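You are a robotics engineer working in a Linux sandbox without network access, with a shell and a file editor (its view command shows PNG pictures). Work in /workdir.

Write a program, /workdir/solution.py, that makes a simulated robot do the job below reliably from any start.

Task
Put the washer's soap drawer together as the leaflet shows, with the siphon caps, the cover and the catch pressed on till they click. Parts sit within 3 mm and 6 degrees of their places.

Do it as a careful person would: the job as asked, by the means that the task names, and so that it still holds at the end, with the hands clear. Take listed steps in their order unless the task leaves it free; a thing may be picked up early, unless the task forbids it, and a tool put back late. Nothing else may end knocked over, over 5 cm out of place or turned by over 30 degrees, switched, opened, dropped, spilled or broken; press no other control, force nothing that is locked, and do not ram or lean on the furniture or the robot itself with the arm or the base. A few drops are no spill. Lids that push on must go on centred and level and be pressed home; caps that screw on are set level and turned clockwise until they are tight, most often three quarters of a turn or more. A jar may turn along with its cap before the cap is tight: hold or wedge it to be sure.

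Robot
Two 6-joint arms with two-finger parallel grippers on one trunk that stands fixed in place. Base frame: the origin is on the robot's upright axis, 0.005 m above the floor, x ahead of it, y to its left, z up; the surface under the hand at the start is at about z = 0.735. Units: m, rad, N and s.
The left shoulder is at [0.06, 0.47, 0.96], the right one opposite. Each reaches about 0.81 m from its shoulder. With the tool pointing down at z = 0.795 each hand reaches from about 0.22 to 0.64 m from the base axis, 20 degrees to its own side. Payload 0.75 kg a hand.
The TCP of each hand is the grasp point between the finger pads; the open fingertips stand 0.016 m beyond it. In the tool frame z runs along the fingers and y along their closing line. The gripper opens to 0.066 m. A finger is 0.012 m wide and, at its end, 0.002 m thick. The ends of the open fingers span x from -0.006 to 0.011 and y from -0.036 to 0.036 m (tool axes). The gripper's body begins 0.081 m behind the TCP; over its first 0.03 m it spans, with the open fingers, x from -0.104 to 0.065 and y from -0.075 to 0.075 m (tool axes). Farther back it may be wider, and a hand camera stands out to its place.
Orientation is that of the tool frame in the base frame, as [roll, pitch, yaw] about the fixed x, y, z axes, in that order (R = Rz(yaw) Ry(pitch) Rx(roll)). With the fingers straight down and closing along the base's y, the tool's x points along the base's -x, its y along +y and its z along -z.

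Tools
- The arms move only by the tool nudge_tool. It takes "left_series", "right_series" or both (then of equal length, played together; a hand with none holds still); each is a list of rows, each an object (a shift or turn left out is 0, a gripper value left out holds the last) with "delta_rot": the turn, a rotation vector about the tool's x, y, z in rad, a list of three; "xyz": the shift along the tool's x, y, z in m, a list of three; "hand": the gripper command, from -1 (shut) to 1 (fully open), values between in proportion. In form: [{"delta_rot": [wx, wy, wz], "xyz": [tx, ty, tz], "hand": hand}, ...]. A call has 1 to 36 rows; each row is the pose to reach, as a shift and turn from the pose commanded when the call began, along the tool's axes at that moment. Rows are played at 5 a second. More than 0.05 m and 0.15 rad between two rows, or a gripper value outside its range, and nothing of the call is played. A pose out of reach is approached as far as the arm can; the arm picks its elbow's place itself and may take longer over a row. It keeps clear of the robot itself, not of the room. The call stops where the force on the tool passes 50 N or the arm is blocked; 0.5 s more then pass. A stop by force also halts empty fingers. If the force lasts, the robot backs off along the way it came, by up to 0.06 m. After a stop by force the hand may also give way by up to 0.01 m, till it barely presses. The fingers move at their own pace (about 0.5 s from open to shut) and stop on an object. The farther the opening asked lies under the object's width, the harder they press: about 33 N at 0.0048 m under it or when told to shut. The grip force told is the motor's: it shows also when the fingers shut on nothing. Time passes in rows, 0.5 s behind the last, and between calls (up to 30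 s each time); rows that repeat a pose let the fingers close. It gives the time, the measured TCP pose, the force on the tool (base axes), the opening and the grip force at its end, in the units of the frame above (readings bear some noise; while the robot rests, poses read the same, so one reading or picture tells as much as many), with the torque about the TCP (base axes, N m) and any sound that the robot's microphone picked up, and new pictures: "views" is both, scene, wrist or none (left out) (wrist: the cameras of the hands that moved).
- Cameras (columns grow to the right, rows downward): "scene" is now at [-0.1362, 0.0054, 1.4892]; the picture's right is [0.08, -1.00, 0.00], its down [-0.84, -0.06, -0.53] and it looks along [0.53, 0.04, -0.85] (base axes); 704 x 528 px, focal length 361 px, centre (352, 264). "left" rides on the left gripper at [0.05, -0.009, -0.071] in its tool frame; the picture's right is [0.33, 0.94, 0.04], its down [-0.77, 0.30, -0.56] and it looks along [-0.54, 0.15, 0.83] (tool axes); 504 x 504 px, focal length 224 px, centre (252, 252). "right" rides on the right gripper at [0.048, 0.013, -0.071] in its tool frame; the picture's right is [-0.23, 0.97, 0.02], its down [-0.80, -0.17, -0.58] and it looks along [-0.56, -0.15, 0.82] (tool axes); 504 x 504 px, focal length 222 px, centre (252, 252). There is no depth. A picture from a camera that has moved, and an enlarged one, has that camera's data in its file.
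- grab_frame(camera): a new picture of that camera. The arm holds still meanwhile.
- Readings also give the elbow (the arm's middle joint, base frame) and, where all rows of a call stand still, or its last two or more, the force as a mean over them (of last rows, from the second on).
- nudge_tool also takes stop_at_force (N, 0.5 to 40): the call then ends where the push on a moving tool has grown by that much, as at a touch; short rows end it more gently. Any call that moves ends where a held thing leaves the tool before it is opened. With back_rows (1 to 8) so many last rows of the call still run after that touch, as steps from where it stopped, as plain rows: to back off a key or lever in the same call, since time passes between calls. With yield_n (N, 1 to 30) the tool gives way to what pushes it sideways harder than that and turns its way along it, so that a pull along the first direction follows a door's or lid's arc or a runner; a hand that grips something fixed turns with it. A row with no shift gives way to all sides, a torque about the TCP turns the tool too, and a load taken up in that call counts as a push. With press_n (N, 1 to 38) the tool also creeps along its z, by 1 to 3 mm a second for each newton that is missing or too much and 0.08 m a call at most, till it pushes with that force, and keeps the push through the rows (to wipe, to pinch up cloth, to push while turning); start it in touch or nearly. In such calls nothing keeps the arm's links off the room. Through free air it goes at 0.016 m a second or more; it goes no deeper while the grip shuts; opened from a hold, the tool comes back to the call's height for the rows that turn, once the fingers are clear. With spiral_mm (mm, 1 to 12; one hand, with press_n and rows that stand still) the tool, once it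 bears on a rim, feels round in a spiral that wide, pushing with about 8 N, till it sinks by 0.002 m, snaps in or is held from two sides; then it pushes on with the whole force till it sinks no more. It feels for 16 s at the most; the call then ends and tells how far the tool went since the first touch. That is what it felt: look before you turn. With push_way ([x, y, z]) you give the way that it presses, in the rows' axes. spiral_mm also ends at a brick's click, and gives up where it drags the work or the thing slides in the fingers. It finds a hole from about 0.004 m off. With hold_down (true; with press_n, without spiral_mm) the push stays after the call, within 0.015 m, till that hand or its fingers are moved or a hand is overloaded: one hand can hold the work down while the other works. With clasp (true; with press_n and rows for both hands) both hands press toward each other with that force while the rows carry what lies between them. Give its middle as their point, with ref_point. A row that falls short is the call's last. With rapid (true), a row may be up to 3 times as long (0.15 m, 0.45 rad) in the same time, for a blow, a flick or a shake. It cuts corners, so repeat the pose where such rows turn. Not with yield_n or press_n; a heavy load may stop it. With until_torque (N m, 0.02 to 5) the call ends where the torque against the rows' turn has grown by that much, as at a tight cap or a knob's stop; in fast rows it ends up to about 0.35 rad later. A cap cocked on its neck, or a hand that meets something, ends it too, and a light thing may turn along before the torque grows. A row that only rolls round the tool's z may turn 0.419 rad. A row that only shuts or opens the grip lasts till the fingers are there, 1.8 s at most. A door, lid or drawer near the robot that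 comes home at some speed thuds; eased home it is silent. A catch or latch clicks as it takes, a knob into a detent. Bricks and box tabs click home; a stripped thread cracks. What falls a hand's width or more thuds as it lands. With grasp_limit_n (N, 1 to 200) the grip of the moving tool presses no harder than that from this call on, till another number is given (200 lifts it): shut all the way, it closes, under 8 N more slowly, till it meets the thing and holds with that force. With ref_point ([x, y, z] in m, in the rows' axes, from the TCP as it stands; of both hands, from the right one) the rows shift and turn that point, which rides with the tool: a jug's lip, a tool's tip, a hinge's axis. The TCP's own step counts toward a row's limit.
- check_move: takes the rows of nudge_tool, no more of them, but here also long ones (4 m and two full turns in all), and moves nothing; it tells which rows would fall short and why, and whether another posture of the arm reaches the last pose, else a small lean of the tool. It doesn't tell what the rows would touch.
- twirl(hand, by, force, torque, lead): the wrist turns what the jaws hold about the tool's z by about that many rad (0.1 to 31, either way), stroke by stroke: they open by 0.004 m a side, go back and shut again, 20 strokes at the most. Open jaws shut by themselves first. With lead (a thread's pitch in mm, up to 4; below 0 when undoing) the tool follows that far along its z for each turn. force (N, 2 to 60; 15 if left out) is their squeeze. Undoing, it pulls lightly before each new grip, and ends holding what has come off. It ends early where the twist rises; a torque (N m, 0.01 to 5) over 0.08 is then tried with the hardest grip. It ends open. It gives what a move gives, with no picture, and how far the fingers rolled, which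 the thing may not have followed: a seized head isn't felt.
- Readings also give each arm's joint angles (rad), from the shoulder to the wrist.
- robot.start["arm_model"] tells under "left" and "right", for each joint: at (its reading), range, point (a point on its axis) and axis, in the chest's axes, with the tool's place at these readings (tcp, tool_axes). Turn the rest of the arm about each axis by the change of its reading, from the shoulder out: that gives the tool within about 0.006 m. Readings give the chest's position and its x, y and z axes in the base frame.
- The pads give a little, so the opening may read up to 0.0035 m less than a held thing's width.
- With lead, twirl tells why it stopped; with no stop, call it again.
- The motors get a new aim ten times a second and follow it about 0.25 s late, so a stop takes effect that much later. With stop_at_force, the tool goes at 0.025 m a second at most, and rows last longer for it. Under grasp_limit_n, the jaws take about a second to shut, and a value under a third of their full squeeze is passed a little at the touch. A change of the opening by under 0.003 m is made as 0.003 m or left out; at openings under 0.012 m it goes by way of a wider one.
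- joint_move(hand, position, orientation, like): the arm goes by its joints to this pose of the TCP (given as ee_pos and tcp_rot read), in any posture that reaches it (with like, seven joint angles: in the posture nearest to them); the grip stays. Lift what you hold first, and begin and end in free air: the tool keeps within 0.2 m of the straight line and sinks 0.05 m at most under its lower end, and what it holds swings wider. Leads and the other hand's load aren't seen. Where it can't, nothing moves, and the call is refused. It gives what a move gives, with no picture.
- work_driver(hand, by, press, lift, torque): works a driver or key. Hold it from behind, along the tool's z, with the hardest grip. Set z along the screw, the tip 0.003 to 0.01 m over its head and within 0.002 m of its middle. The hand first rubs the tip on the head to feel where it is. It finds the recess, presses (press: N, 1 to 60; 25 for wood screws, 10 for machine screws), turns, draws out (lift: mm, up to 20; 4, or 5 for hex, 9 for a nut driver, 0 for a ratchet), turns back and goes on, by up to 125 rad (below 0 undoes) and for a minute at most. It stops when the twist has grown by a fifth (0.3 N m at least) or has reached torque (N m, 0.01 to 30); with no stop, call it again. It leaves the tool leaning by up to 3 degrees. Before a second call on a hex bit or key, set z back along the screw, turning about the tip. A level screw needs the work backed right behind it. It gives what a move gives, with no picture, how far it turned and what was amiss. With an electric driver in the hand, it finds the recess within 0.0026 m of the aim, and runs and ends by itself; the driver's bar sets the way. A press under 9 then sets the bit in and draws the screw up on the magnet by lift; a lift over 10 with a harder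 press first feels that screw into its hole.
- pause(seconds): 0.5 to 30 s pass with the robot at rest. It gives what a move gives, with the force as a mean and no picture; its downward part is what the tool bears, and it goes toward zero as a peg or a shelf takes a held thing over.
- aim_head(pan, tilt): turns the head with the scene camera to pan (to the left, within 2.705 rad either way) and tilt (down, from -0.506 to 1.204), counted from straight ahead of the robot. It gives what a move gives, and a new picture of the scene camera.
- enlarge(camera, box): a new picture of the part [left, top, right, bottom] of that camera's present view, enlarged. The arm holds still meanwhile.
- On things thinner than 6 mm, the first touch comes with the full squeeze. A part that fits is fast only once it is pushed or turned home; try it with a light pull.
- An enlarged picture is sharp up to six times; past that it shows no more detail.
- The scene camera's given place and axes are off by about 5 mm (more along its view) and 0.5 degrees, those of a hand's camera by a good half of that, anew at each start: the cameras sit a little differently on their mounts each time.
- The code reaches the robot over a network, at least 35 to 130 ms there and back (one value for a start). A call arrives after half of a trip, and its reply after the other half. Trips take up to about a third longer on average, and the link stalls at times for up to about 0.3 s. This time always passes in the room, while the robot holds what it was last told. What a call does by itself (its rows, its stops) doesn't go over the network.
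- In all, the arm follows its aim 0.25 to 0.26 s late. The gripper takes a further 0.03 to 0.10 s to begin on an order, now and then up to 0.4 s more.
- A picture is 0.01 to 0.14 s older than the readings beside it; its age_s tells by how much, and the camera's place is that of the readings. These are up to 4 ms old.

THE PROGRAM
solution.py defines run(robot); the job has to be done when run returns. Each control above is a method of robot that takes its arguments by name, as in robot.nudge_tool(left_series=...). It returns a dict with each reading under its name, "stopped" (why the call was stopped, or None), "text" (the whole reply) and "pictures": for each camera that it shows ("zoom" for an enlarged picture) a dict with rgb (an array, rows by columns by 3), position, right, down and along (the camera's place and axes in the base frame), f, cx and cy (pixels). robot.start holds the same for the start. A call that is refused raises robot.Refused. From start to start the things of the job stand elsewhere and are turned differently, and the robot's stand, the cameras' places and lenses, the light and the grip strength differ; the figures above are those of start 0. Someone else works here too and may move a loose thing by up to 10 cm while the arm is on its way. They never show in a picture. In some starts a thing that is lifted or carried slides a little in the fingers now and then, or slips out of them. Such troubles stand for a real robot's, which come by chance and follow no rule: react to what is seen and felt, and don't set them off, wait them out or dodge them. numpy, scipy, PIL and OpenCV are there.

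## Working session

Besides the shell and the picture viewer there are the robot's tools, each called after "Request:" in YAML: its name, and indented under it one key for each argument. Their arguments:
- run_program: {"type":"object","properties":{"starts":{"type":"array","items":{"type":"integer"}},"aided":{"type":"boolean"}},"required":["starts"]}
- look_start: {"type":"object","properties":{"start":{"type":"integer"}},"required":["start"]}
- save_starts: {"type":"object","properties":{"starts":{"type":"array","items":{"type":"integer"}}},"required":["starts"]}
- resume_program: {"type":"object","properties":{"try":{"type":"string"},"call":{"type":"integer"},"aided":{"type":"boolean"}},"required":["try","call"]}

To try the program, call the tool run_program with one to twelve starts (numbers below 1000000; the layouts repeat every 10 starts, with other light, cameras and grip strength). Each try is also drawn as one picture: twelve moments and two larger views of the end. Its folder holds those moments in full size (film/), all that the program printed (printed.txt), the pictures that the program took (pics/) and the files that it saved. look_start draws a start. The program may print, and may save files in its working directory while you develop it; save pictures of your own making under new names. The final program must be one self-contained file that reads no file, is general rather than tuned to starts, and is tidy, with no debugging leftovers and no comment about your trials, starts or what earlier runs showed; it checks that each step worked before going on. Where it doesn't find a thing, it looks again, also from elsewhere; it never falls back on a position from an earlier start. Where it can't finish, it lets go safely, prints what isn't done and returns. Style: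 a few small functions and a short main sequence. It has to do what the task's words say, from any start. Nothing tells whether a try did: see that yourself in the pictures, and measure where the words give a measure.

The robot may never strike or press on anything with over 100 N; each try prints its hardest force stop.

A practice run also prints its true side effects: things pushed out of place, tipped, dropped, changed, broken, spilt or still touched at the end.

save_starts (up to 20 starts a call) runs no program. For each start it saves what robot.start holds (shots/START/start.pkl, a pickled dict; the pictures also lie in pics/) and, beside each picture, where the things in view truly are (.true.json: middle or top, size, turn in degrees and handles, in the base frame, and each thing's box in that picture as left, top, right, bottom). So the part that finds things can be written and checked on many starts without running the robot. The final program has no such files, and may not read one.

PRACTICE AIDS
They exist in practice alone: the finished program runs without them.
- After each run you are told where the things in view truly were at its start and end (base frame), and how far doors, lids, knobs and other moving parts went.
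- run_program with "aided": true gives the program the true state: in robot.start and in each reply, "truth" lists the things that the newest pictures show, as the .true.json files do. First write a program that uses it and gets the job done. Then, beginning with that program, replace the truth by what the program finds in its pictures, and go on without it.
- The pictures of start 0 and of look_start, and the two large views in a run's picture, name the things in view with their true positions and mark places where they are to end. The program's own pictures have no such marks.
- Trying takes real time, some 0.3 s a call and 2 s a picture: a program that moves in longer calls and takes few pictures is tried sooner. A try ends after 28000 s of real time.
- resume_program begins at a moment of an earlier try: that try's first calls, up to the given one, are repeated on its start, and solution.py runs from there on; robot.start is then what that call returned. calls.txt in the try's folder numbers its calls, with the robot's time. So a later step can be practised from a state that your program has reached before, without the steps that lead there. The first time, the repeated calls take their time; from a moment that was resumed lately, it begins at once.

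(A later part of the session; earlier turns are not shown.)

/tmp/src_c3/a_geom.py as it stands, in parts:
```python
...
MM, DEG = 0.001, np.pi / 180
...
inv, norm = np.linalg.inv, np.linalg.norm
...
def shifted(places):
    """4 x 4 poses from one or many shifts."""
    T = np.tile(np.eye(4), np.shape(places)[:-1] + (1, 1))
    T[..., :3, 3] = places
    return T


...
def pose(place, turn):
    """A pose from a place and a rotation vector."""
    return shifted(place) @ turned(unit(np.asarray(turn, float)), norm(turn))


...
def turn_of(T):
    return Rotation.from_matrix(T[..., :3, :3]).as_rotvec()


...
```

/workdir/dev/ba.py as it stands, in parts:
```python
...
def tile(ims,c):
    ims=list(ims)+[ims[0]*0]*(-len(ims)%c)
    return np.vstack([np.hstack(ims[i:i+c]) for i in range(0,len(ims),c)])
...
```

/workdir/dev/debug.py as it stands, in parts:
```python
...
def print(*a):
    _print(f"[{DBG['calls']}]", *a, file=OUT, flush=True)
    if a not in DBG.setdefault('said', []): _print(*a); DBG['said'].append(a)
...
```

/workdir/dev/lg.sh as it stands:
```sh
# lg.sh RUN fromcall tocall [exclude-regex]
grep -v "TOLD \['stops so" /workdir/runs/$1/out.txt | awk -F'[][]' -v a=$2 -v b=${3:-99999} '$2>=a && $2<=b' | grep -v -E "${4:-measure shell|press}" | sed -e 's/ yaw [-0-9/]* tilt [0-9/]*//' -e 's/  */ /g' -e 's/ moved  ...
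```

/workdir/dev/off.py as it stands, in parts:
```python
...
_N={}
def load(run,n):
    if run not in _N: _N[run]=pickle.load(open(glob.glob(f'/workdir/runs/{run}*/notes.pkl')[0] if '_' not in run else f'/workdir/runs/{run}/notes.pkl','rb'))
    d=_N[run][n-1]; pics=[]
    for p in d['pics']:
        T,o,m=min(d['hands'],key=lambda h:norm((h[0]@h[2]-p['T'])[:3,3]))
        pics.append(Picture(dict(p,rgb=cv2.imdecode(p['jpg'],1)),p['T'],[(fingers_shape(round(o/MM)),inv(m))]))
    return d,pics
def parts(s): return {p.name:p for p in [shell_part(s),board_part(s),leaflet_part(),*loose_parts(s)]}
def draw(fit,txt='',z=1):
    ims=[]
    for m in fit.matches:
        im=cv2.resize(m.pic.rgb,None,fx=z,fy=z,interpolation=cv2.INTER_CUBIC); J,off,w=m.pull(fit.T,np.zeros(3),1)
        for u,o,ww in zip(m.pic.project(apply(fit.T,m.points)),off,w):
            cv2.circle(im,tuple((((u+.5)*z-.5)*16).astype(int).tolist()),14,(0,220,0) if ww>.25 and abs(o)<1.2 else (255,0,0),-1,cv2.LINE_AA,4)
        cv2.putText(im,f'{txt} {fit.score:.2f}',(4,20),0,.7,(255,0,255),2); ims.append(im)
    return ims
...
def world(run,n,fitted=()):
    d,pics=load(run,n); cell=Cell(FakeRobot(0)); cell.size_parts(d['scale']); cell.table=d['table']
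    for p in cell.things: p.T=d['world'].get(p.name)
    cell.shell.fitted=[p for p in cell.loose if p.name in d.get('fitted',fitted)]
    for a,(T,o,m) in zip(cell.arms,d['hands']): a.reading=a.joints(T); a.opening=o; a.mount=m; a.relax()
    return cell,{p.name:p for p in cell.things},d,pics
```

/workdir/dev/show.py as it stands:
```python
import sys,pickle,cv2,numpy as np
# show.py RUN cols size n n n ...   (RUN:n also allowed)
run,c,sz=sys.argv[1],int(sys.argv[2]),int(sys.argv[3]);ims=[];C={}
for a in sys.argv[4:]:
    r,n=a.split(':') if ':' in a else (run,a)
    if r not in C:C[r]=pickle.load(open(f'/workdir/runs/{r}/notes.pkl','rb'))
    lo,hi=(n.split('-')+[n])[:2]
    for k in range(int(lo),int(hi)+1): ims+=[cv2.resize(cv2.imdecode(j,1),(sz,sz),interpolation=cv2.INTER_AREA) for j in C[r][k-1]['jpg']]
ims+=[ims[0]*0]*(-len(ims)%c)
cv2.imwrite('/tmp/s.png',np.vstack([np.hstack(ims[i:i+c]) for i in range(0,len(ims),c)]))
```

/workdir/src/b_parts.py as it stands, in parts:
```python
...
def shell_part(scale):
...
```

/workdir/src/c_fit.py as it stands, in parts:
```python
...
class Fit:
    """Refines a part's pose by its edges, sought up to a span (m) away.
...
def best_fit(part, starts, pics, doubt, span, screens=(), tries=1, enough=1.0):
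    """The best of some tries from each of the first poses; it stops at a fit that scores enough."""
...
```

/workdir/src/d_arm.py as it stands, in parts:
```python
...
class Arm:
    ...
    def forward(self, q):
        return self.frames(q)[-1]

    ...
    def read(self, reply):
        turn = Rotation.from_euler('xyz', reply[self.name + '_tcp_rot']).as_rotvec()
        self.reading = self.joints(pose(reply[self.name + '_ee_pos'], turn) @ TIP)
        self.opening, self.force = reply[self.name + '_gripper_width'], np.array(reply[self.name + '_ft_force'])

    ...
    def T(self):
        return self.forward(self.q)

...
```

```bash
cd /workdir && W=330 sh dev/lg.sh 027_start2 0 126 "identify|sighting"; grep sighting runs/027_start2/out.txt | awk '{printf "%s %s; ",$2,$4}'; echo; W=110 sh dev/lg.sh 027_start2 494 545 "xxx"
```

```text
[29] #6 fingers 0.77/121 [4. -0.44 -5.9]
[46] #14 fingers 0.64/138 [0.08 -0.55 -1.7]
[59] calibrated [4.1 0.63 -0.23 -5.46 -2.53 -2.35 1.88 -0.01 0.4 0.93 1.15 -1.03] [1.07 0.49 -0.01 0.74 1.67] [15.61 1.36 20.44 13.11 15.15 16.14 12.61 0.27 0.81 1.63 1.05 0.95 0.69 0.52]
[59] Setback: the views of the shell do not agree.
[67] #23 fingers 0.78/132 [-0. 0.02 -0.08]
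[83] #31 fingers 0.69/145 [-0.01 -0.02 -0.12]
[96] calibrated [2.14 0.8 -0.36 -5.46 -2.18 -2.89 0.58 1.09 -0.87 1.05 1.24 -1.11] [1.09 0.49 -0.02 0.73 1.65] [2.15 2.46 1.06 1.92 27.04 4.01 0.42 0.43 1.15 2. 0.45 0.8]
[103] #39 leaflet leaflet 0.44/137 err[11 11 -7] 36
#7 0.48/898; #8 0.50/804; #9 0.92/994; #10 0.90/999; #11 0.45/1009; #12 0.48/931; #13 0.67/927; #15 0.89/967; #16 0.87/845; #17 0.86/810; #18 0.86/988; #19 0.83/895; #20 0.87/1015; #21 0.86/694; #24 0.88/957; #25 0.84/777; #26 0.90/883; #27 0.91/982; #28 0.27/777; #29 0.50/764; #30 0.86/946; #32 0.84/872; #33 0.89/847; #34 0.86/796; #35 0.84/998; #36 0.40/845; #37 0.86/963; #38 0.85/708; 
[494] STEP front
[494] station 1.67 1.67
[494] plan front left 3.6 10 [(10, 1, 0.8, 30, [0.54, 0.34]), (10, 1, 2.8, 29, [0.48, -0.04])]
[497] #138 measure front 0.87/230 err[0 8 -5]
[499] #139 measure front 0.84/233 err[0 7 -5]
[503] at grasp front [-0.5 -0.12 1.24]
[504] closed front 18.9 28.7
[506] #140 measure front 0.69/156 err[-1 8 -5]
[510] #141 measure shell 0.78/820 err[2 4 -10]
[510] #142 measure front 0.79/152 err[4 3 -3]
[510] sight front [-0.7 -5.8 97.6 0. 0.3 0.6] [13.7 -13.5 -1.5] TRUE [2.1 -5. 90.]
[513] #143 measure shell 0.77/721 err[1 4 -9]
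[513] #144 measure front 0.81/154 err[4 2 -4]
[513] sight front [-0.2 -0.1 79.7 0.1 -1. -0.5] [14. -13. -1.3] TRUE [2.4 1. 73.]
[514] steer [0. 0. 73.55] [0.1 -0.5 69.8 -0.1 -0.9 -0.2] [3.1 -3. -1.4]
[515] steer [0. 0. 68.55] [-0.5 0.6 71.2 -0.1 -0.8 -0.5] [8.8 -8.4 -1.9]
[516] steer [0. 0. 66.22] [-0.7 -0.2 69.9 -0.3 -0.8 -0.6] [-3.4 3.4 -1.2]
[518] #145 measure shell 0.77/633 err[1 4 -9]
[518] #146 measure front 0.83/152 err[4 2 -3]
[518] sight front [-2.8 -0.3 69.5 -0. 0.1 -0.9] [-3.4 3.4 -1.2] TRUE [1.4 1.1 63.]
[519] steer [0.62 0.79 64.46] [-1.8 -0.9 69.2 -0.1 0.4 -0.6] [11.6 -11. -0.8]
[521] #147 measure shell 0.74/606 err[1 3 -9]
[521] #148 measure front 0.82/152 err[5 0 -3]
[521] sight front [-1.7 -1.1 69.4 -0. 0.5 -0.7] [11.6 -11. -0.8] TRUE [3.4 0.9 63.]
[522] steer [1.24 1.58 64.44] [-1.7 -0.3 69.7 -0.1 0.7 -0.9] [11.7 -11.9 -0.1]
[524] #149 measure shell 0.76/610 err[1 3 -9]
[524] #150 measure front 0.83/153 err[5 -1 -4]
[524] sight front [-2. -0.2 70.5 -0.3 0.4 -1.] [11.7 -11.9 -0.1] TRUE [3.5 1.9 64.]
[525] steer [1.86 2.37 65.45] [-0.4 1.5 70.9 -0.2 0.3 -1.3] [12.5 -12.1 0.8]
[527] #151 measure shell 0.76/618 err[1 4 -9]
[527] #152 measure front 0.84/151 err[5 -1 -3]
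[527] sight front [-1.2 1.3 70.9 -0.3 -0.3 -1.4] [12.5 -12.1 0.8] TRUE [4.6 3.9 64.]
[528] steer [3.97 0.09 65.88] [0.8 0.8 71.1 0. -0.3 -1.1] [10.3 -12. -0.7]
[530] #153 measure shell 0.79/625 err[1 4 -9]
[530] #154 measure front 0.84/150 err[5 -2 -3]
[530] sight front [-0.2 1.1 71.3 0.1 -0.6 -1.2] [10.3 -12. -0.7] TRUE [6.5 2.8 64.]
[531] steer [6.07 -2.19 66.27] [4.7 -1.7 70.4 0.2 -0.6 -1.1] [11.9 -12.5 -1.]
[533] #155 measure shell 0.76/507 err[2 4 -9]
[533] #156 measure front 0.84/150 err[6 -3 -2]
[533] sight front [4.2 -1.6 70.6 0.2 -1.2 -1.2] [11.9 -12.5 -1.] TRUE [11.4 0.5 63.]
[534] steer [3.97 0.09 65.64] [4. -1.2 70.6 0.2 -1.2 -1.] [4.6 -4. -1.9]
[536] #157 measure shell 0.76/503 err[1 4 -9]
[536] #158 measure front 0.82/149 err[5 -3 -2]
[536] sight front [3.5 -1.4 71. 0.3 -1.2 -0.9] [4.6 -4. -1.9] TRUE [11.4 0.5 63.]
[537] steer [1.86 2.37 65.96] [3.8 -1.3 71.1 0.3 -1.4 -0.7] [7.3 -6.7 -1.9]
[539] #159 measure shell 0.76/512 err[2 4 -9]
[539] #160 measure front 0.83/148 err[5 -4 -1]
[539] sight front [3.1 -1.2 71.2 0.4 -1.4 -0.8] [7.3 -6.7 -1.9] TRUE [11.4 0.5 63.]
[540] steer [-0.25 4.65 66.16] [-0.1 2.3 71.4 0. -1.5 -1.] [11.3 -11.3 -2.5]
[542] #161 measure shell 0.79/624 err[2 4 -9]
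[542] #162 measure front 0.85/147 err[6 -4 -1]
[542] sight front [-0.3 2.2 71.5 -0.1 -1.7 -1.1] [11.3 -11.3 -2.5] TRUE [8.6 4.7 63.]
[543] steer [1.86 2.37 66.46] [1.9 0.1 71.4 -0. -1.6 -1.1] [7.6 -9.4 -2.]
[545] #163 measure shell 0.76/512 err[2 4 -9]
[545] #164 measure front 0.84/148 err[6 -4 -2]
[545] sight front [2.1 0.1 71.9 -0.2 -1.8 -1.] [7.6 -9.4 -2.] TRUE [10.5 2.6 64.]
```

```bash
cd /workdir && python3 dev/show.py 027_start2 4 400 143 144 139 7 8 13 29
```

```text
(no output)
```

View /tmp/s.png

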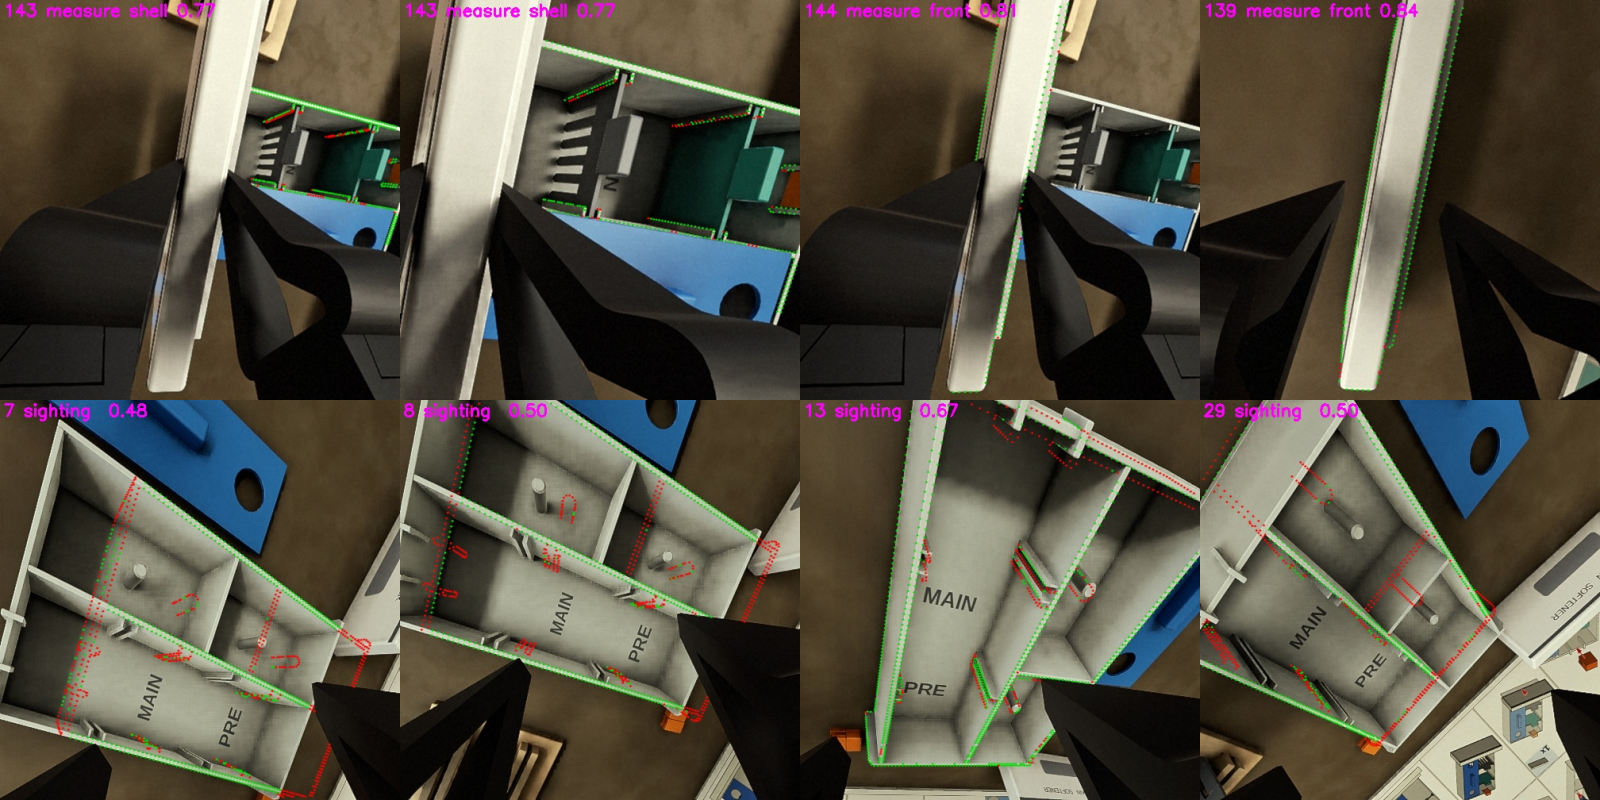

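```bash
cd /workdir && grep -h "identify front 0" runs/02[27]_start*/out.txt | cut -c1-50; cat > /tmp/t.py <<'E'
exec(open('/workdir/dev/off.py').read())
ims=[]
for run,n,box_ in (('027_start2',144,(150,0,370,504)),('027_start2',139,(170,0,390,504))):
    cell,P,d,pics=world(run,n); f=Fit(P['front'],d['T'],pics,(.01,)*4,.001); x0,y0,x1,y1=np.array(box_)*2; ims.append(draw(f,z=2)[0][y0:y1,x0:x1])
col=[]
for run in ('027_start2','022_start3'):
    load(run,1); n=[i+1 for i,d in enumerate(_N[run]) if d['what']=='identify' and d['part']=='front'][0]
    cell,P,d,pics=world(run,n); col.append(draw(Fit(P['front'],d['T'],pics,(.01,)*4,.001))[0])
cv2.imwrite('/tmp/s.png',np.hstack(ims+[np.vstack(col)])[...,::-1])
E
python3 /tmp/t.py
```

```text
[50] #21 identify front 0.84/244 err[0 6 0] yaw 89
[98] #33 identify front 0.82/283 err[  0 -10   7] 
[110] #41 identify front 0.89/193 err[ 6  8 -7] ya
[52] #19 identify front 0.84/156 err[-5  8 -1] yaw
```

View /tmp/s.png

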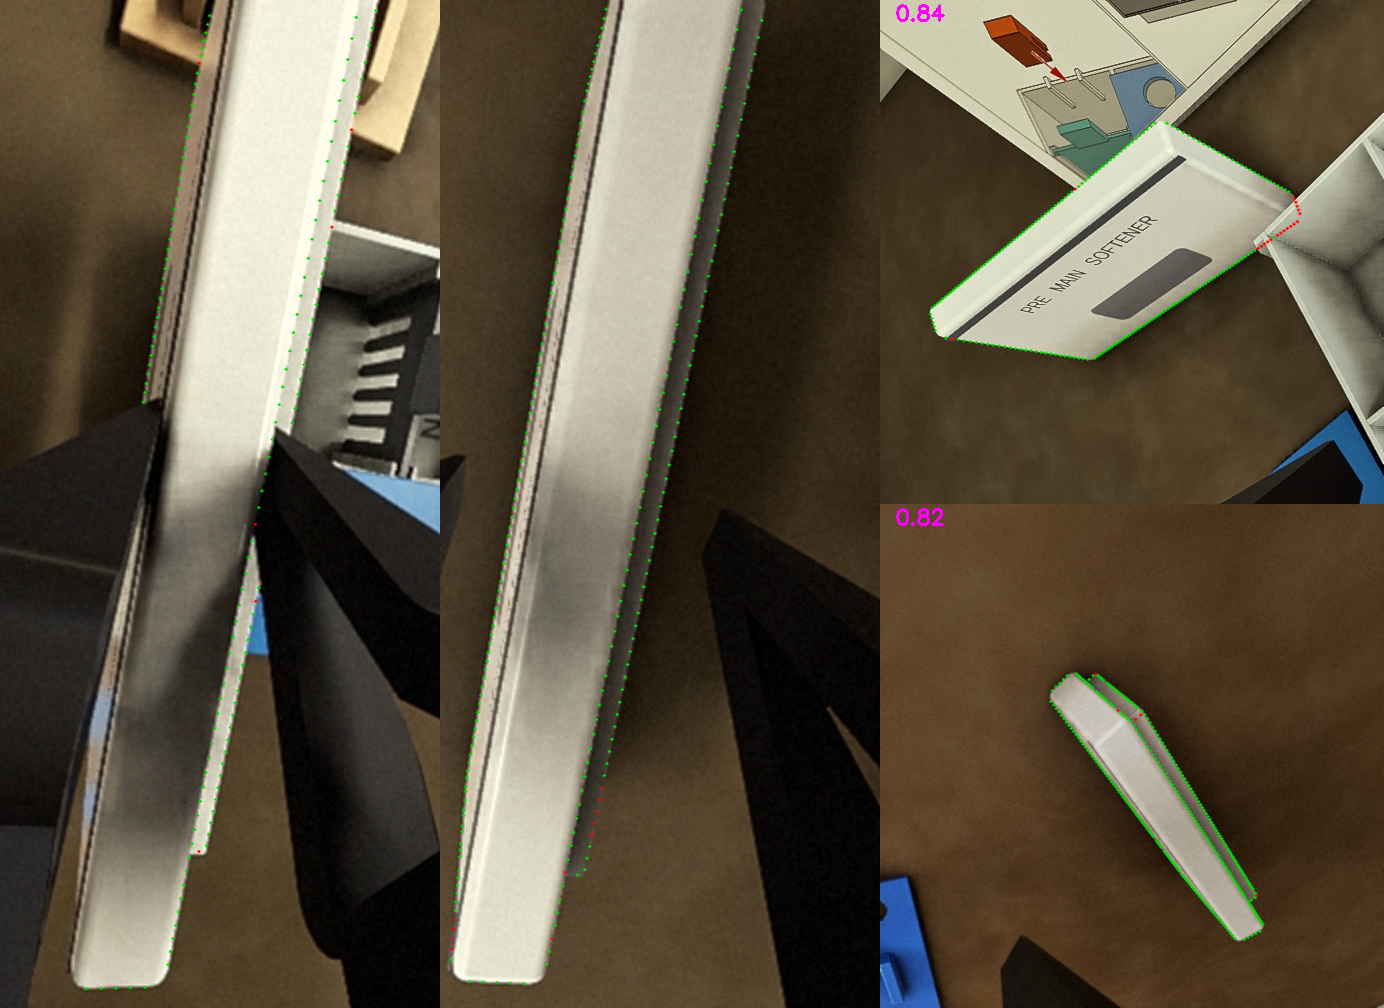

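```bash
cd /workdir && cat > /tmp/t.py <<'E'
exec(open('/workdir/dev/off.py').read())
import time
run='027_start2'; shell=shell_part(1.0); S=[]
for n in [*range(7,14),*range(15,22),28,29,36]:
    cell,P,d,pics=world(run,n); t=time.time(); r=[]
    for k in range(3 if d['score']<.75 else 1):
        f=best_fit(shell,[d['T']],pics,(25,20,4,4),0.02,tries=25,enough=.75); f=best_fit(shell,[f.T],pics,(3,4,1.5,1.5),.004,tries=5); r.append(f)
    f=max(r,key=lambda f:f.score)
    print(n,round(d['score'],2),[round(f.score,2) for f in r],f'{time.time()-t:.0f}s',((f.T-d['T'])[:3,3]/MM).round(),end='; ')
    a=int(14<n<22 or n>31); S.append((a,cell.arms[a].reading,inv(pics[0].T)@f.T))
mounts=[a.mount for a in cell.arms]
pickle.dump((S,mounts),open('/tmp/S.pkl','wb'))
def misfits(v,S):
    rows=[v[:12]/(np.tile([0.7,2,2,2.5,2.5,3],2)*DEG)]
    for a,reading,seen in S:
        arm=cell.arms[a]; e=inv(arm.forward(reading+v[:12].reshape(2,6)[a])@arm.mount)@pose(v[13:16],Z*v[16])@inv(shifted(seen[:3,3]*(v[12]-1))@seen)
        rows+=[e[:3,3]/MM,turn_of(e)/(.25*DEG)]
    return np.concatenate(rows)
for SS in (S[:14],S):
    s=least_squares(misfits,np.r_[np.zeros(12),1,.48,0,.74,1.65],loss='soft_l1',args=(SS,)); print('\n',s.x[:12]/DEG,s.x[12:].round(4).tolist(),abs(s.fun[12:]).reshape(-1,6).max(1))
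print(load(run,144)[0]['scale'],load(run,144)[0]['table'])
for sc in (1.07,1.08,1.09):
    Q=parts(sc); cell,P,d,pics=world(run,143); d2,p2=load(run,144); Q['shell'].fitted=[Q[n] for n in d['fitted']]
    a=best_fit(Q['shell'],[d['T']],pics,(5,4,1.5,3),.006,[(Q['front'].shape,d2['T'])],10); b=d2['T']
    for k in range(3): f=best_fit(Q['front'],[b],p2,(3,3,3,3),.004,(),10); b=f.T
    D=inv(a.T@Q['front'].seat)@b; print(sc,a.score,f.score,D[:3,3]/MM,turn_of(D)/DEG)
E
python3 /tmp/t.py; grep "measure shell" runs/027_start2/out.txt | head -60 | awk 'NR%3==0' | sed 's/.*err\(\[[^]]*\]\).*/\1/' | tr -s ' ' | tr '\n' ' '
```

```text
7 0.48 [np.float64(0.9), np.float64(0.89), np.float64(0.89)] 6s [-39.   1.   4.]; 8 0.5 [np.float64(0.9), np.float64(0.9), np.float64(0.9)] 2s [-21.   0.   2.]; 9 0.92 [np.float64(0.92)] 0s [-0.  0.  0.]; 10 0.9 [np.float64(0.9)] 0s [ 0.  0. -0.]; 11 0.45 [np.float64(0.9), np.float64(0.89), np.float64(0.9)] 6s [-42.   2.   3.]; 12 0.48 [np.float64(0.9), np.float64(0.9), np.float64(0.9)] 3s [-37.   2.   3.]; 13 0.67 [np.float64(0.9), np.float64(0.9), np.float64(0.9)] 1s [-2. -0.  1.]; 15 0.89 [np.float64(0.89)] 0s [ 0. -0. -0.]; 16 0.87 [np.float64(0.87)] 0s [-0.  0.  0.]; 17 0.86 [np.float64(0.86)] 0s [-0.  0.  0.]; 18 0.86 [np.float64(0.86)] 0s [-0.  0. -0.]; 19 0.83 [np.float64(0.83)] 0s [ 0. -0. -0.]; 20 0.87 [np.float64(0.86)] 0s [-0.  0.  0.]; 21 0.86 [np.float64(0.86)] 0s [0. 0. 0.]; 28 0.27 [np.float64(0.3), np.float64(0.27), np.float64(0.31)] 6s [ 2. -0. -1.]; 29 0.5 [np.float64(0.9), np.float64(0.9), np.float64(0.9)] 3s [29. -2. -3.]; 36 0.4 [np.float64(0.84), np.float64(0.83), np.float64(0.83)] 1s [-5. -3.  6.]; 
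 [ 2.3   0.74 -0.15 -5.37 -2.37 -2.78  0.57  1.02 -0.83  0.95  1.26 -0.99] [1.0882, 0.4868, -0.0237, 0.7348, 1.6449] [0.99 1.37 1.77 1.76 1.77 2.4  1.43 0.45 0.31 1.41 2.42 0.94 0.81 0.46]

 [ 2.34  0.89 -0.33 -5.26 -2.21 -2.84  0.59  1.04 -0.89  0.93  1.33 -1.02] [1.0848, 0.4867, -0.0232, 0.7359, 1.6467] [  0.92   1.75   2.12   2.14   1.28   1.45   1.74   0.48   0.26   1.96   2.99   0.79   0.69   0.26 166.97   0.97   0.97]
1.0925580890570052 0.7333426185294342
1.07 0.7709217400924719 0.8284607316047423 [-2.19 -0.7  79.11] [ 0.05 -2.12 -0.74]
1.08 0.776545324692584 0.8232688559959495 [-2.57 -0.7  79.79] [ 0.12 -2.13 -0.81]
1.09 0.7755483520872942 0.8427211160393108 [-3.02 -0.79 80.59] [ 0.17 -2.24 -0.87]
[ 3 0 -3] [ 4 -1 -6] [ 2 0 -4] [ 2 3 -5] [ 3 1 -7] [ 3 0 -4] [ 5 1 -3] [ 6 2 -3] [ 1 4 -9] [ 1 3 -9] [ 2 4 -9] [ 2 4 -9] [ 2 4 -9] [ 2 4 -9] [ 1 4 -9] [ 2 3 -9] [ 2 3 -9] [ 2 3 -9] [ 2 4 -8] [ 2 4 -8] 
```

```bash
cd /workdir && grep -E "measure (cover|front )" runs/027_start2/out.txt | head -19 | grep -v "front cap" | cut -c1-130; grep -E "measure shell" runs/027_start2/out.txt | sed -n '22,27p' | cut -c1-130;  sh dev/lg.sh 027_start2 1445 1510 "steer|press"; python3 dev/show.py 027_start2 1 900 143; python3 -c "
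import cv2;i=cv2.imread('/tmp/s.png');cv2.imwrite('/tmp/s.png',i[900:])"
```

```text
[284] #86 measure cover 0.90/181 err[ 2  1 -6] yaw -85/95 tilt 0/0 moved [-0.07 -2.75  1.12] [-0.19  0.31  0.35]
[286] #87 measure cover 0.86/163 err[ 2  2 -6] yaw -85/95 tilt 0/0 moved [-0.26  0.56 -0.  ] [-0.06 -0.1   0.05]
[293] #88 measure cover 0.80/108 err[ 2  2 -6] yaw -84/95 tilt 0/0 moved [-0.61 -0.33 -0.05] [0.08 0.14 0.04]
[296] #90 measure cover 0.77/109 err[ 3  1 -6] yaw -86/93 tilt 0/0 moved [ 0.03  0.04 -0.07] [ 0.1   0.19 -0.05]
[299] #92 measure cover 0.81/107 err[ 2  1 -6] yaw -86/93 tilt 0/1 moved [ 0.    0.01 -0.02] [ 0.02  0.01 -0.  ]
[304] #93 measure cover 0.79/110 err[ 2  2 -6] yaw -86/93 tilt 0/1 moved [ 0.04 -0.   -0.01] [0.08 0.05 0.  ]
[311] #95 measure cover 0.85/177 err[ 3  2 -6] yaw 94/93 tilt 0/0 moved [0.29 0.44 2.25] [-0.04  0.34 -0.14]
[448] #125 measure shell 0.84/307 err[ 4  3 -2] yaw 94/93 tilt 0/0 moved [-1.55  1.35  0.53] [ 0.17 -0.37  0.22]
[451] #127 measure shell 0.82/286 err[ 4  3 -2] yaw 94/93 tilt 0/0 moved [-0.09  0.21  0.57] [ 0.06 -0.09 -0.05]
[463] #130 measure shell 0.78/520 err[ 6  2 -3] yaw 94/93 tilt 0/0 moved [ 2.77 -0.7  -1.01] [-0.23  0.18 -0.05]
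[473] #132 measure shell 0.78/517 err[ 6  2 -3] yaw 94/93 tilt 0/0 moved [ 0.01 -0.01 -0.09] [ 0.17  0.06 -0.07]
[510] #141 measure shell 0.78/820 err[  2   4 -10] yaw 94/93 tilt 0/0 moved [-4.79  1.89 -6.6 ] [ 0.37  0.25 -0.22]
[513] #143 measure shell 0.77/721 err[ 1  4 -9] yaw 94/93 tilt 1/0 moved [-0.33 -0.21  0.19] [ 0.15 -0.11  0.05]
[1445] STEP front
[1445] station 0.528 0.528
[1445] plan front left 1.27 6 [(9, 1, 0.4, 14, [0.54, 0.21]), (9, 1, 0.9, 13, [0.48, 0.09])]
[1448] #625 measure front 0.88/121 err[2 7 -5]
[1450] #626 measure front 0.87/112 err[2 6 -6]
[1454] at grasp front [-0.87 0.26 -0.1]
[1455] closed front 18.9 28.7
[1457] #627 measure front 0.76/72 err[2 6 -5]
[1460] #628 measure shell 0.70/224 err[5 7 0]
[1460] #629 measure front 0.74/73 err[3 5 -5]
[1460] sight front [1.2 1.5 95.9 -0.9 1.4 0.1] [-8.7 7.3 -3.1] TRUE [0.8 0.9 103.]
[1463] #630 measure shell 0.73/212 err[5 6 0]
[1463] #631 measure front 0.77/90 err[2 6 -6]
[1463] sight front [1.7 0.6 80.6 1.4 0.7 -0.2] [-9.2 7.9 -2.7] TRUE [-0.1 -3. 88.]
[1472] #632 measure shell 0.74/168 err[5 6 -1]
[1472] #633 measure front 0.71/72 err[3 5 -5]
[1472] sight front [-1.2 -4. 52.6 -0.6 -1.6 0.4] [1.3 -1.8 4.6] TRUE [-0.8 -5.9 58.]
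[1485] #634 measure shell 0.67/78 err[4 5 -2]
[1485] #635 measure front 0.76/72 err[3 4 -6]
[1485] sight front [3.7 -5. 3.5 -0.1 -3.3 0.1] [1.1 0.3 4.8] TRUE [7.4 -7.2 10.]
[1487] #636 measure front 0.77/73 err[3 6 -6]
[1490] STEP front
[1494] #637 measure shell 0.71/591 err[2 4 -6]
[1494] #638 measure front 0.73/250 err[3 3 -7]
[1494] sight front [3. -3.7 -1.2 -0. -0.6 2.6] [0.7 -1.1 2.3] TRUE [6.2 -4.3 -1.]
[1506] #639 measure shell 0.72/561 err[1 3 -7]
[1506] #640 measure front 0.74/178 err[2 2 -7]
[1506] sight front [3.2 -4.7 0.1 -0.7 -1.1 2.8] [-0.4 -0.4 -3.3] TRUE [6. -5.3 -1.]
[1506] Setback: the front is not on its seat.
[1506] STEP front
[1510] #641 measure shell 0.75/551 err[1 4 -7]
[1510] #642 measure front 0.66/192 err[2 2 -7]
[1510] sight front [3.7 -4.3 -0.1 -0.8 -2.3 2.7] [-0.4 -0.4 -3.9] TRUE [6. -5.3 -1.]
[1510] Setback: the front is not on its seat.
[1510] STEP front
```

View /tmp/s.png

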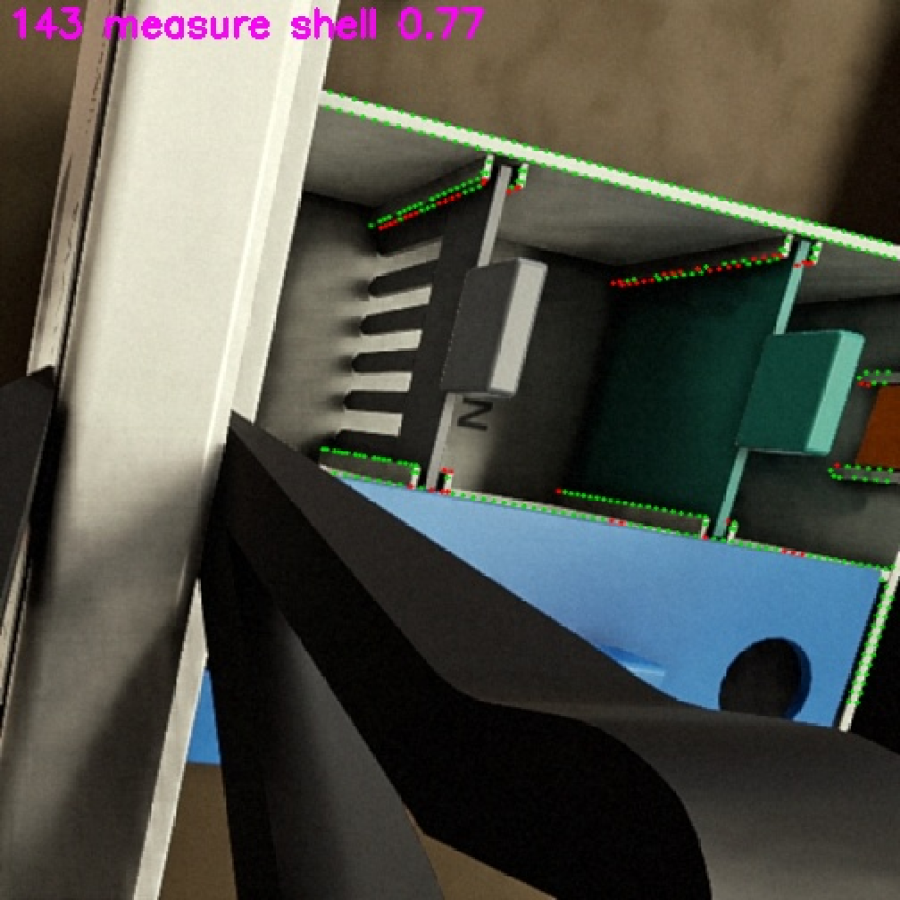

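```bash
cd /workdir && W=170 sh dev/lg.sh 027_start7 143 205 "STEP"; W=170 sh dev/lg.sh 027_start7 273 325 "STEP|station"; python3 - <<'E'
exec(open('/workdir/dev/off.py').read())
M=pickle.load(open('runs/027_start7/moves.pkl','rb'))
cell,P,d,pics=world('027_start7',50)
a=cell.arms[0];k=0
for i,m in enumerate(M):
    T=a.forward(m[-1])
    if m[0]=='right' and T[2,3]<.83:
        k+=1
        if k<8 or 57<k<66: print(i,m[2],'goal',m[-2],'err',((m[-1]-m[-2])/DEG).round(1),T[:3,3])
E
```

```text
[143] station inf 8.76 [0.38 -0.05] 69.2 left 3
[146] #30 measure shell 0.87/563 err[-1 6 -4]
[148] #31 measure shell 0.87/510 err[-1 6 -4]
[152] at grasp shell [0.71 -0.35 0.26]
[153] closed shell 2.8 12
[154] slid [1.79 1.36 0.78] [-3. 5.7 6.]
[158] #32 measure shell 0.84/507 err[-1 3 -3]
[158] station 4.91 4.91
[158] fetch rear cap right 8.11 12 0 0.369 [3.74 0. -4.65]
[163] #33 measure rear cap 0.84/115 err[1 7 -4]
[165] #34 measure rear cap 0.79/101 err[1 6 -4]
[169] Setback: the fingers do not get around the rear cap.
[170] station 4.91 4.91
[170] fetch rear cap right 10.3 9 0 -1.09 [-3.66 -0. -5.21]
[174] #35 measure rear cap 0.81/85 err[1 8 -4]
[176] #36 measure rear cap 0.76/77 err[0 8 -4]
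[180] Setback: the fingers do not get around the rear cap.
[181] station 4.91 4.91
[181] fetch rear cap right 8.82 3 -0 -5.64 [5.13 -0. -4.71]
[185] #37 measure rear cap 0.86/114 err[1 7 -4]
[187] #38 measure rear cap 0.79/101 err[1 7 -5]
[191] Setback: the fingers do not get around the rear cap.
[192] station 4.91 4.91
[192] fetch rear cap right 9.71 12 2.6 6.03 [2.41 -0. -5.09]
[195] #39 measure rear cap 0.82/116 err[1 7 -4]
[197] #40 measure rear cap 0.81/116 err[1 6 -4]
[201] at grasp rear cap [-0.28 1.34 0.38]
[202] closed rear cap 25.1 38.2
[204] #41 measure rear cap 0.75/98 err[1 6 -4]
[273] #59 measure shell 0.89/534 err[-1 3 -4]
[273] #60 measure rear cap 0.40/72 err[-2 3 -4]
[273] sight rear cap [1. -0.7 0.2 -1.2 -1.8 0.] [1.3 -2.1 -3.4] TRUE [-0.2 -1.4 0.1]
[273] plan front cap right 7.68 19 [(28, 0, 0.5, 3, [0.56, -0.32]), (28, 0, 0.5, 20, [0.5, -0.35]), (3, 0, 1.1, 39, [0.5, -0.35]), (3, 0, 1.5, 45, [0.44, -0.03])]
[277] #61 measure front cap 0.80/110 err[4 5 -3]
[279] #62 measure front cap 0.80/110 err[4 6 -3]
[283] at grasp front cap [0.58 1.21 -0.46]
[284] closed front cap 17.3 27.9
[286] #63 measure front cap 0.69/81 err[4 5 -3]
[288] #64 measure front cap 0.69/80 err[4 4 -3]
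[291] down [0.35 -1.36 -0.94]
[294] plan front cap right 2.6 16 [(3, 0, 1.1, 39, [0.5, -0.35]), (3, 0, 1.5, 45, [0.44, -0.03])]
[297] #65 measure front cap 0.78/115 err[4 4 -3]
[299] #66 measure front cap 0.77/105 err[4 5 -4]
[301] TOLD [] stopped in row 4 (right hand): the force on the tool passed its limit at 50 N (the readings are from after the stop); the commanded pose is now the measured
[301] Setback: the right arm stopped: stopped in row 4 (right hand): the force on the tool passed its limit at 50 N (the readings are from after the stop); the commanded 
[302] plan front cap right 7.33 27 [(25, 0, 0.4, 15, [0.5, -0.35]), (25, 0, 0.3, 5, [0.5, -0.35]), (3, 0, 1.1, 39, [0.5, -0.35]), (3, 0, 1.5, 45, [0.44, -0.03])]
[306] #67 measure front cap 0.83/112 err[5 5 -3]
[308] #68 measure front cap 0.79/108 err[5 5 -3]
[312] at grasp front cap [0.86 -0.74 0.12]
[313] closed front cap 17 27.9
[315] #69 measure front cap 0.76/93 err[4 5 -2]
[317] #70 measure front cap 0.76/93 err[4 6 -3]
[320] down [1.77 -1.64 -0.17]
[323] plan front cap right 2.6 16 [(3, 0, 1.1, 39, [0.5, -0.35]), (3, 0, 1.5, 45, [0.44, -0.03])]
49 33 goal [0.14 1.2  0.73 0.84 1.04 0.79] err [-0.1  1.9 -1.8 -0.9  1.1  1. ] [ 0.66 -0.25  0.8 ]
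50 3 goal [0.17 1.27 0.68 0.85 1.   0.81] err [-0.  -0.4  0.1 -0.3 -0.1  0.4] [ 0.66 -0.23  0.79]
51 2 goal [0.18 1.29 0.66 0.85 1.   0.81] err [ 0.1 -0.3  0.8  0.3 -0.6 -0.7] [ 0.66 -0.22  0.78]
52 3 goal [0.2  1.33 0.62 0.85 0.99 0.82] err [-0.4  0.  -0.2  0.   0.3  0.1] [ 0.66 -0.21  0.77]
53 1 goal [0.2  1.35 0.6  0.85 0.98 0.83] err [-0.6 -0.2 -0.2  0.3  0.3  0. ] [ 0.67 -0.21  0.77]
54 7 goal [0.16 1.25 0.71 0.87 0.99 0.79] err [ 0.8  1.1 -0.6 -0.3 -0.   0.2] [ 0.66 -0.22  0.78]
55 52 goal [ 0.13  1.18  0.78  0.91  1.05 -2.39] err [-0.  -0.5  0.1 -0.1  0.1 -0.2] [ 0.65 -0.25  0.82]
124 3 goal [ 0.08  0.77  1.53  0.39  0.83 -1.7 ] err [ 0.  -0.1 -0.1  0.3 -0.2 -0.2] [ 0.5  -0.38  0.77]
125 1 goal [ 0.08  0.78  1.54  0.4   0.81 -1.71] err [-0.   0.1 -0.2 -0.2  0.   0.2] [ 0.5  -0.38  0.76]
126 6 goal [ 0.08  0.73  1.53  0.38  0.87 -1.68] err [-0.  -0.3  0.3 -0.1 -0.   0.2] [ 0.5  -0.38  0.79]
127 12 goal [ 0.25  0.78  1.44 -0.09  0.96 -1.22] err [-0.1  0.   0.1  0.3  0.  -0.6] [ 0.49 -0.38  0.78]
128 3 goal [ 0.25  0.81  1.45 -0.09  0.93 -1.22] err [ 0.1  0.1  0.  -0.2  0.1  0.2] [ 0.49 -0.38  0.77]
129 1 goal [ 0.25  0.83  1.44 -0.1   0.92 -1.21] err [-0.  -0.6  0.1 -0.2  0.1  0.4] [ 0.5  -0.38  0.76]
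130 3 goal [ 0.25  0.84  1.45 -0.11  0.89 -1.2 ] err [-0.3 -0.2 -0.4  0.1  0.5 -0.1] [ 0.5  -0.38  0.75]
131 8 goal [ 0.26  0.77  1.43 -0.1   0.98 -1.2 ] err [ 0.3  0.4 -0.1 -0.1 -0.3  0.5] [ 0.5  -0.37  0.79]
```

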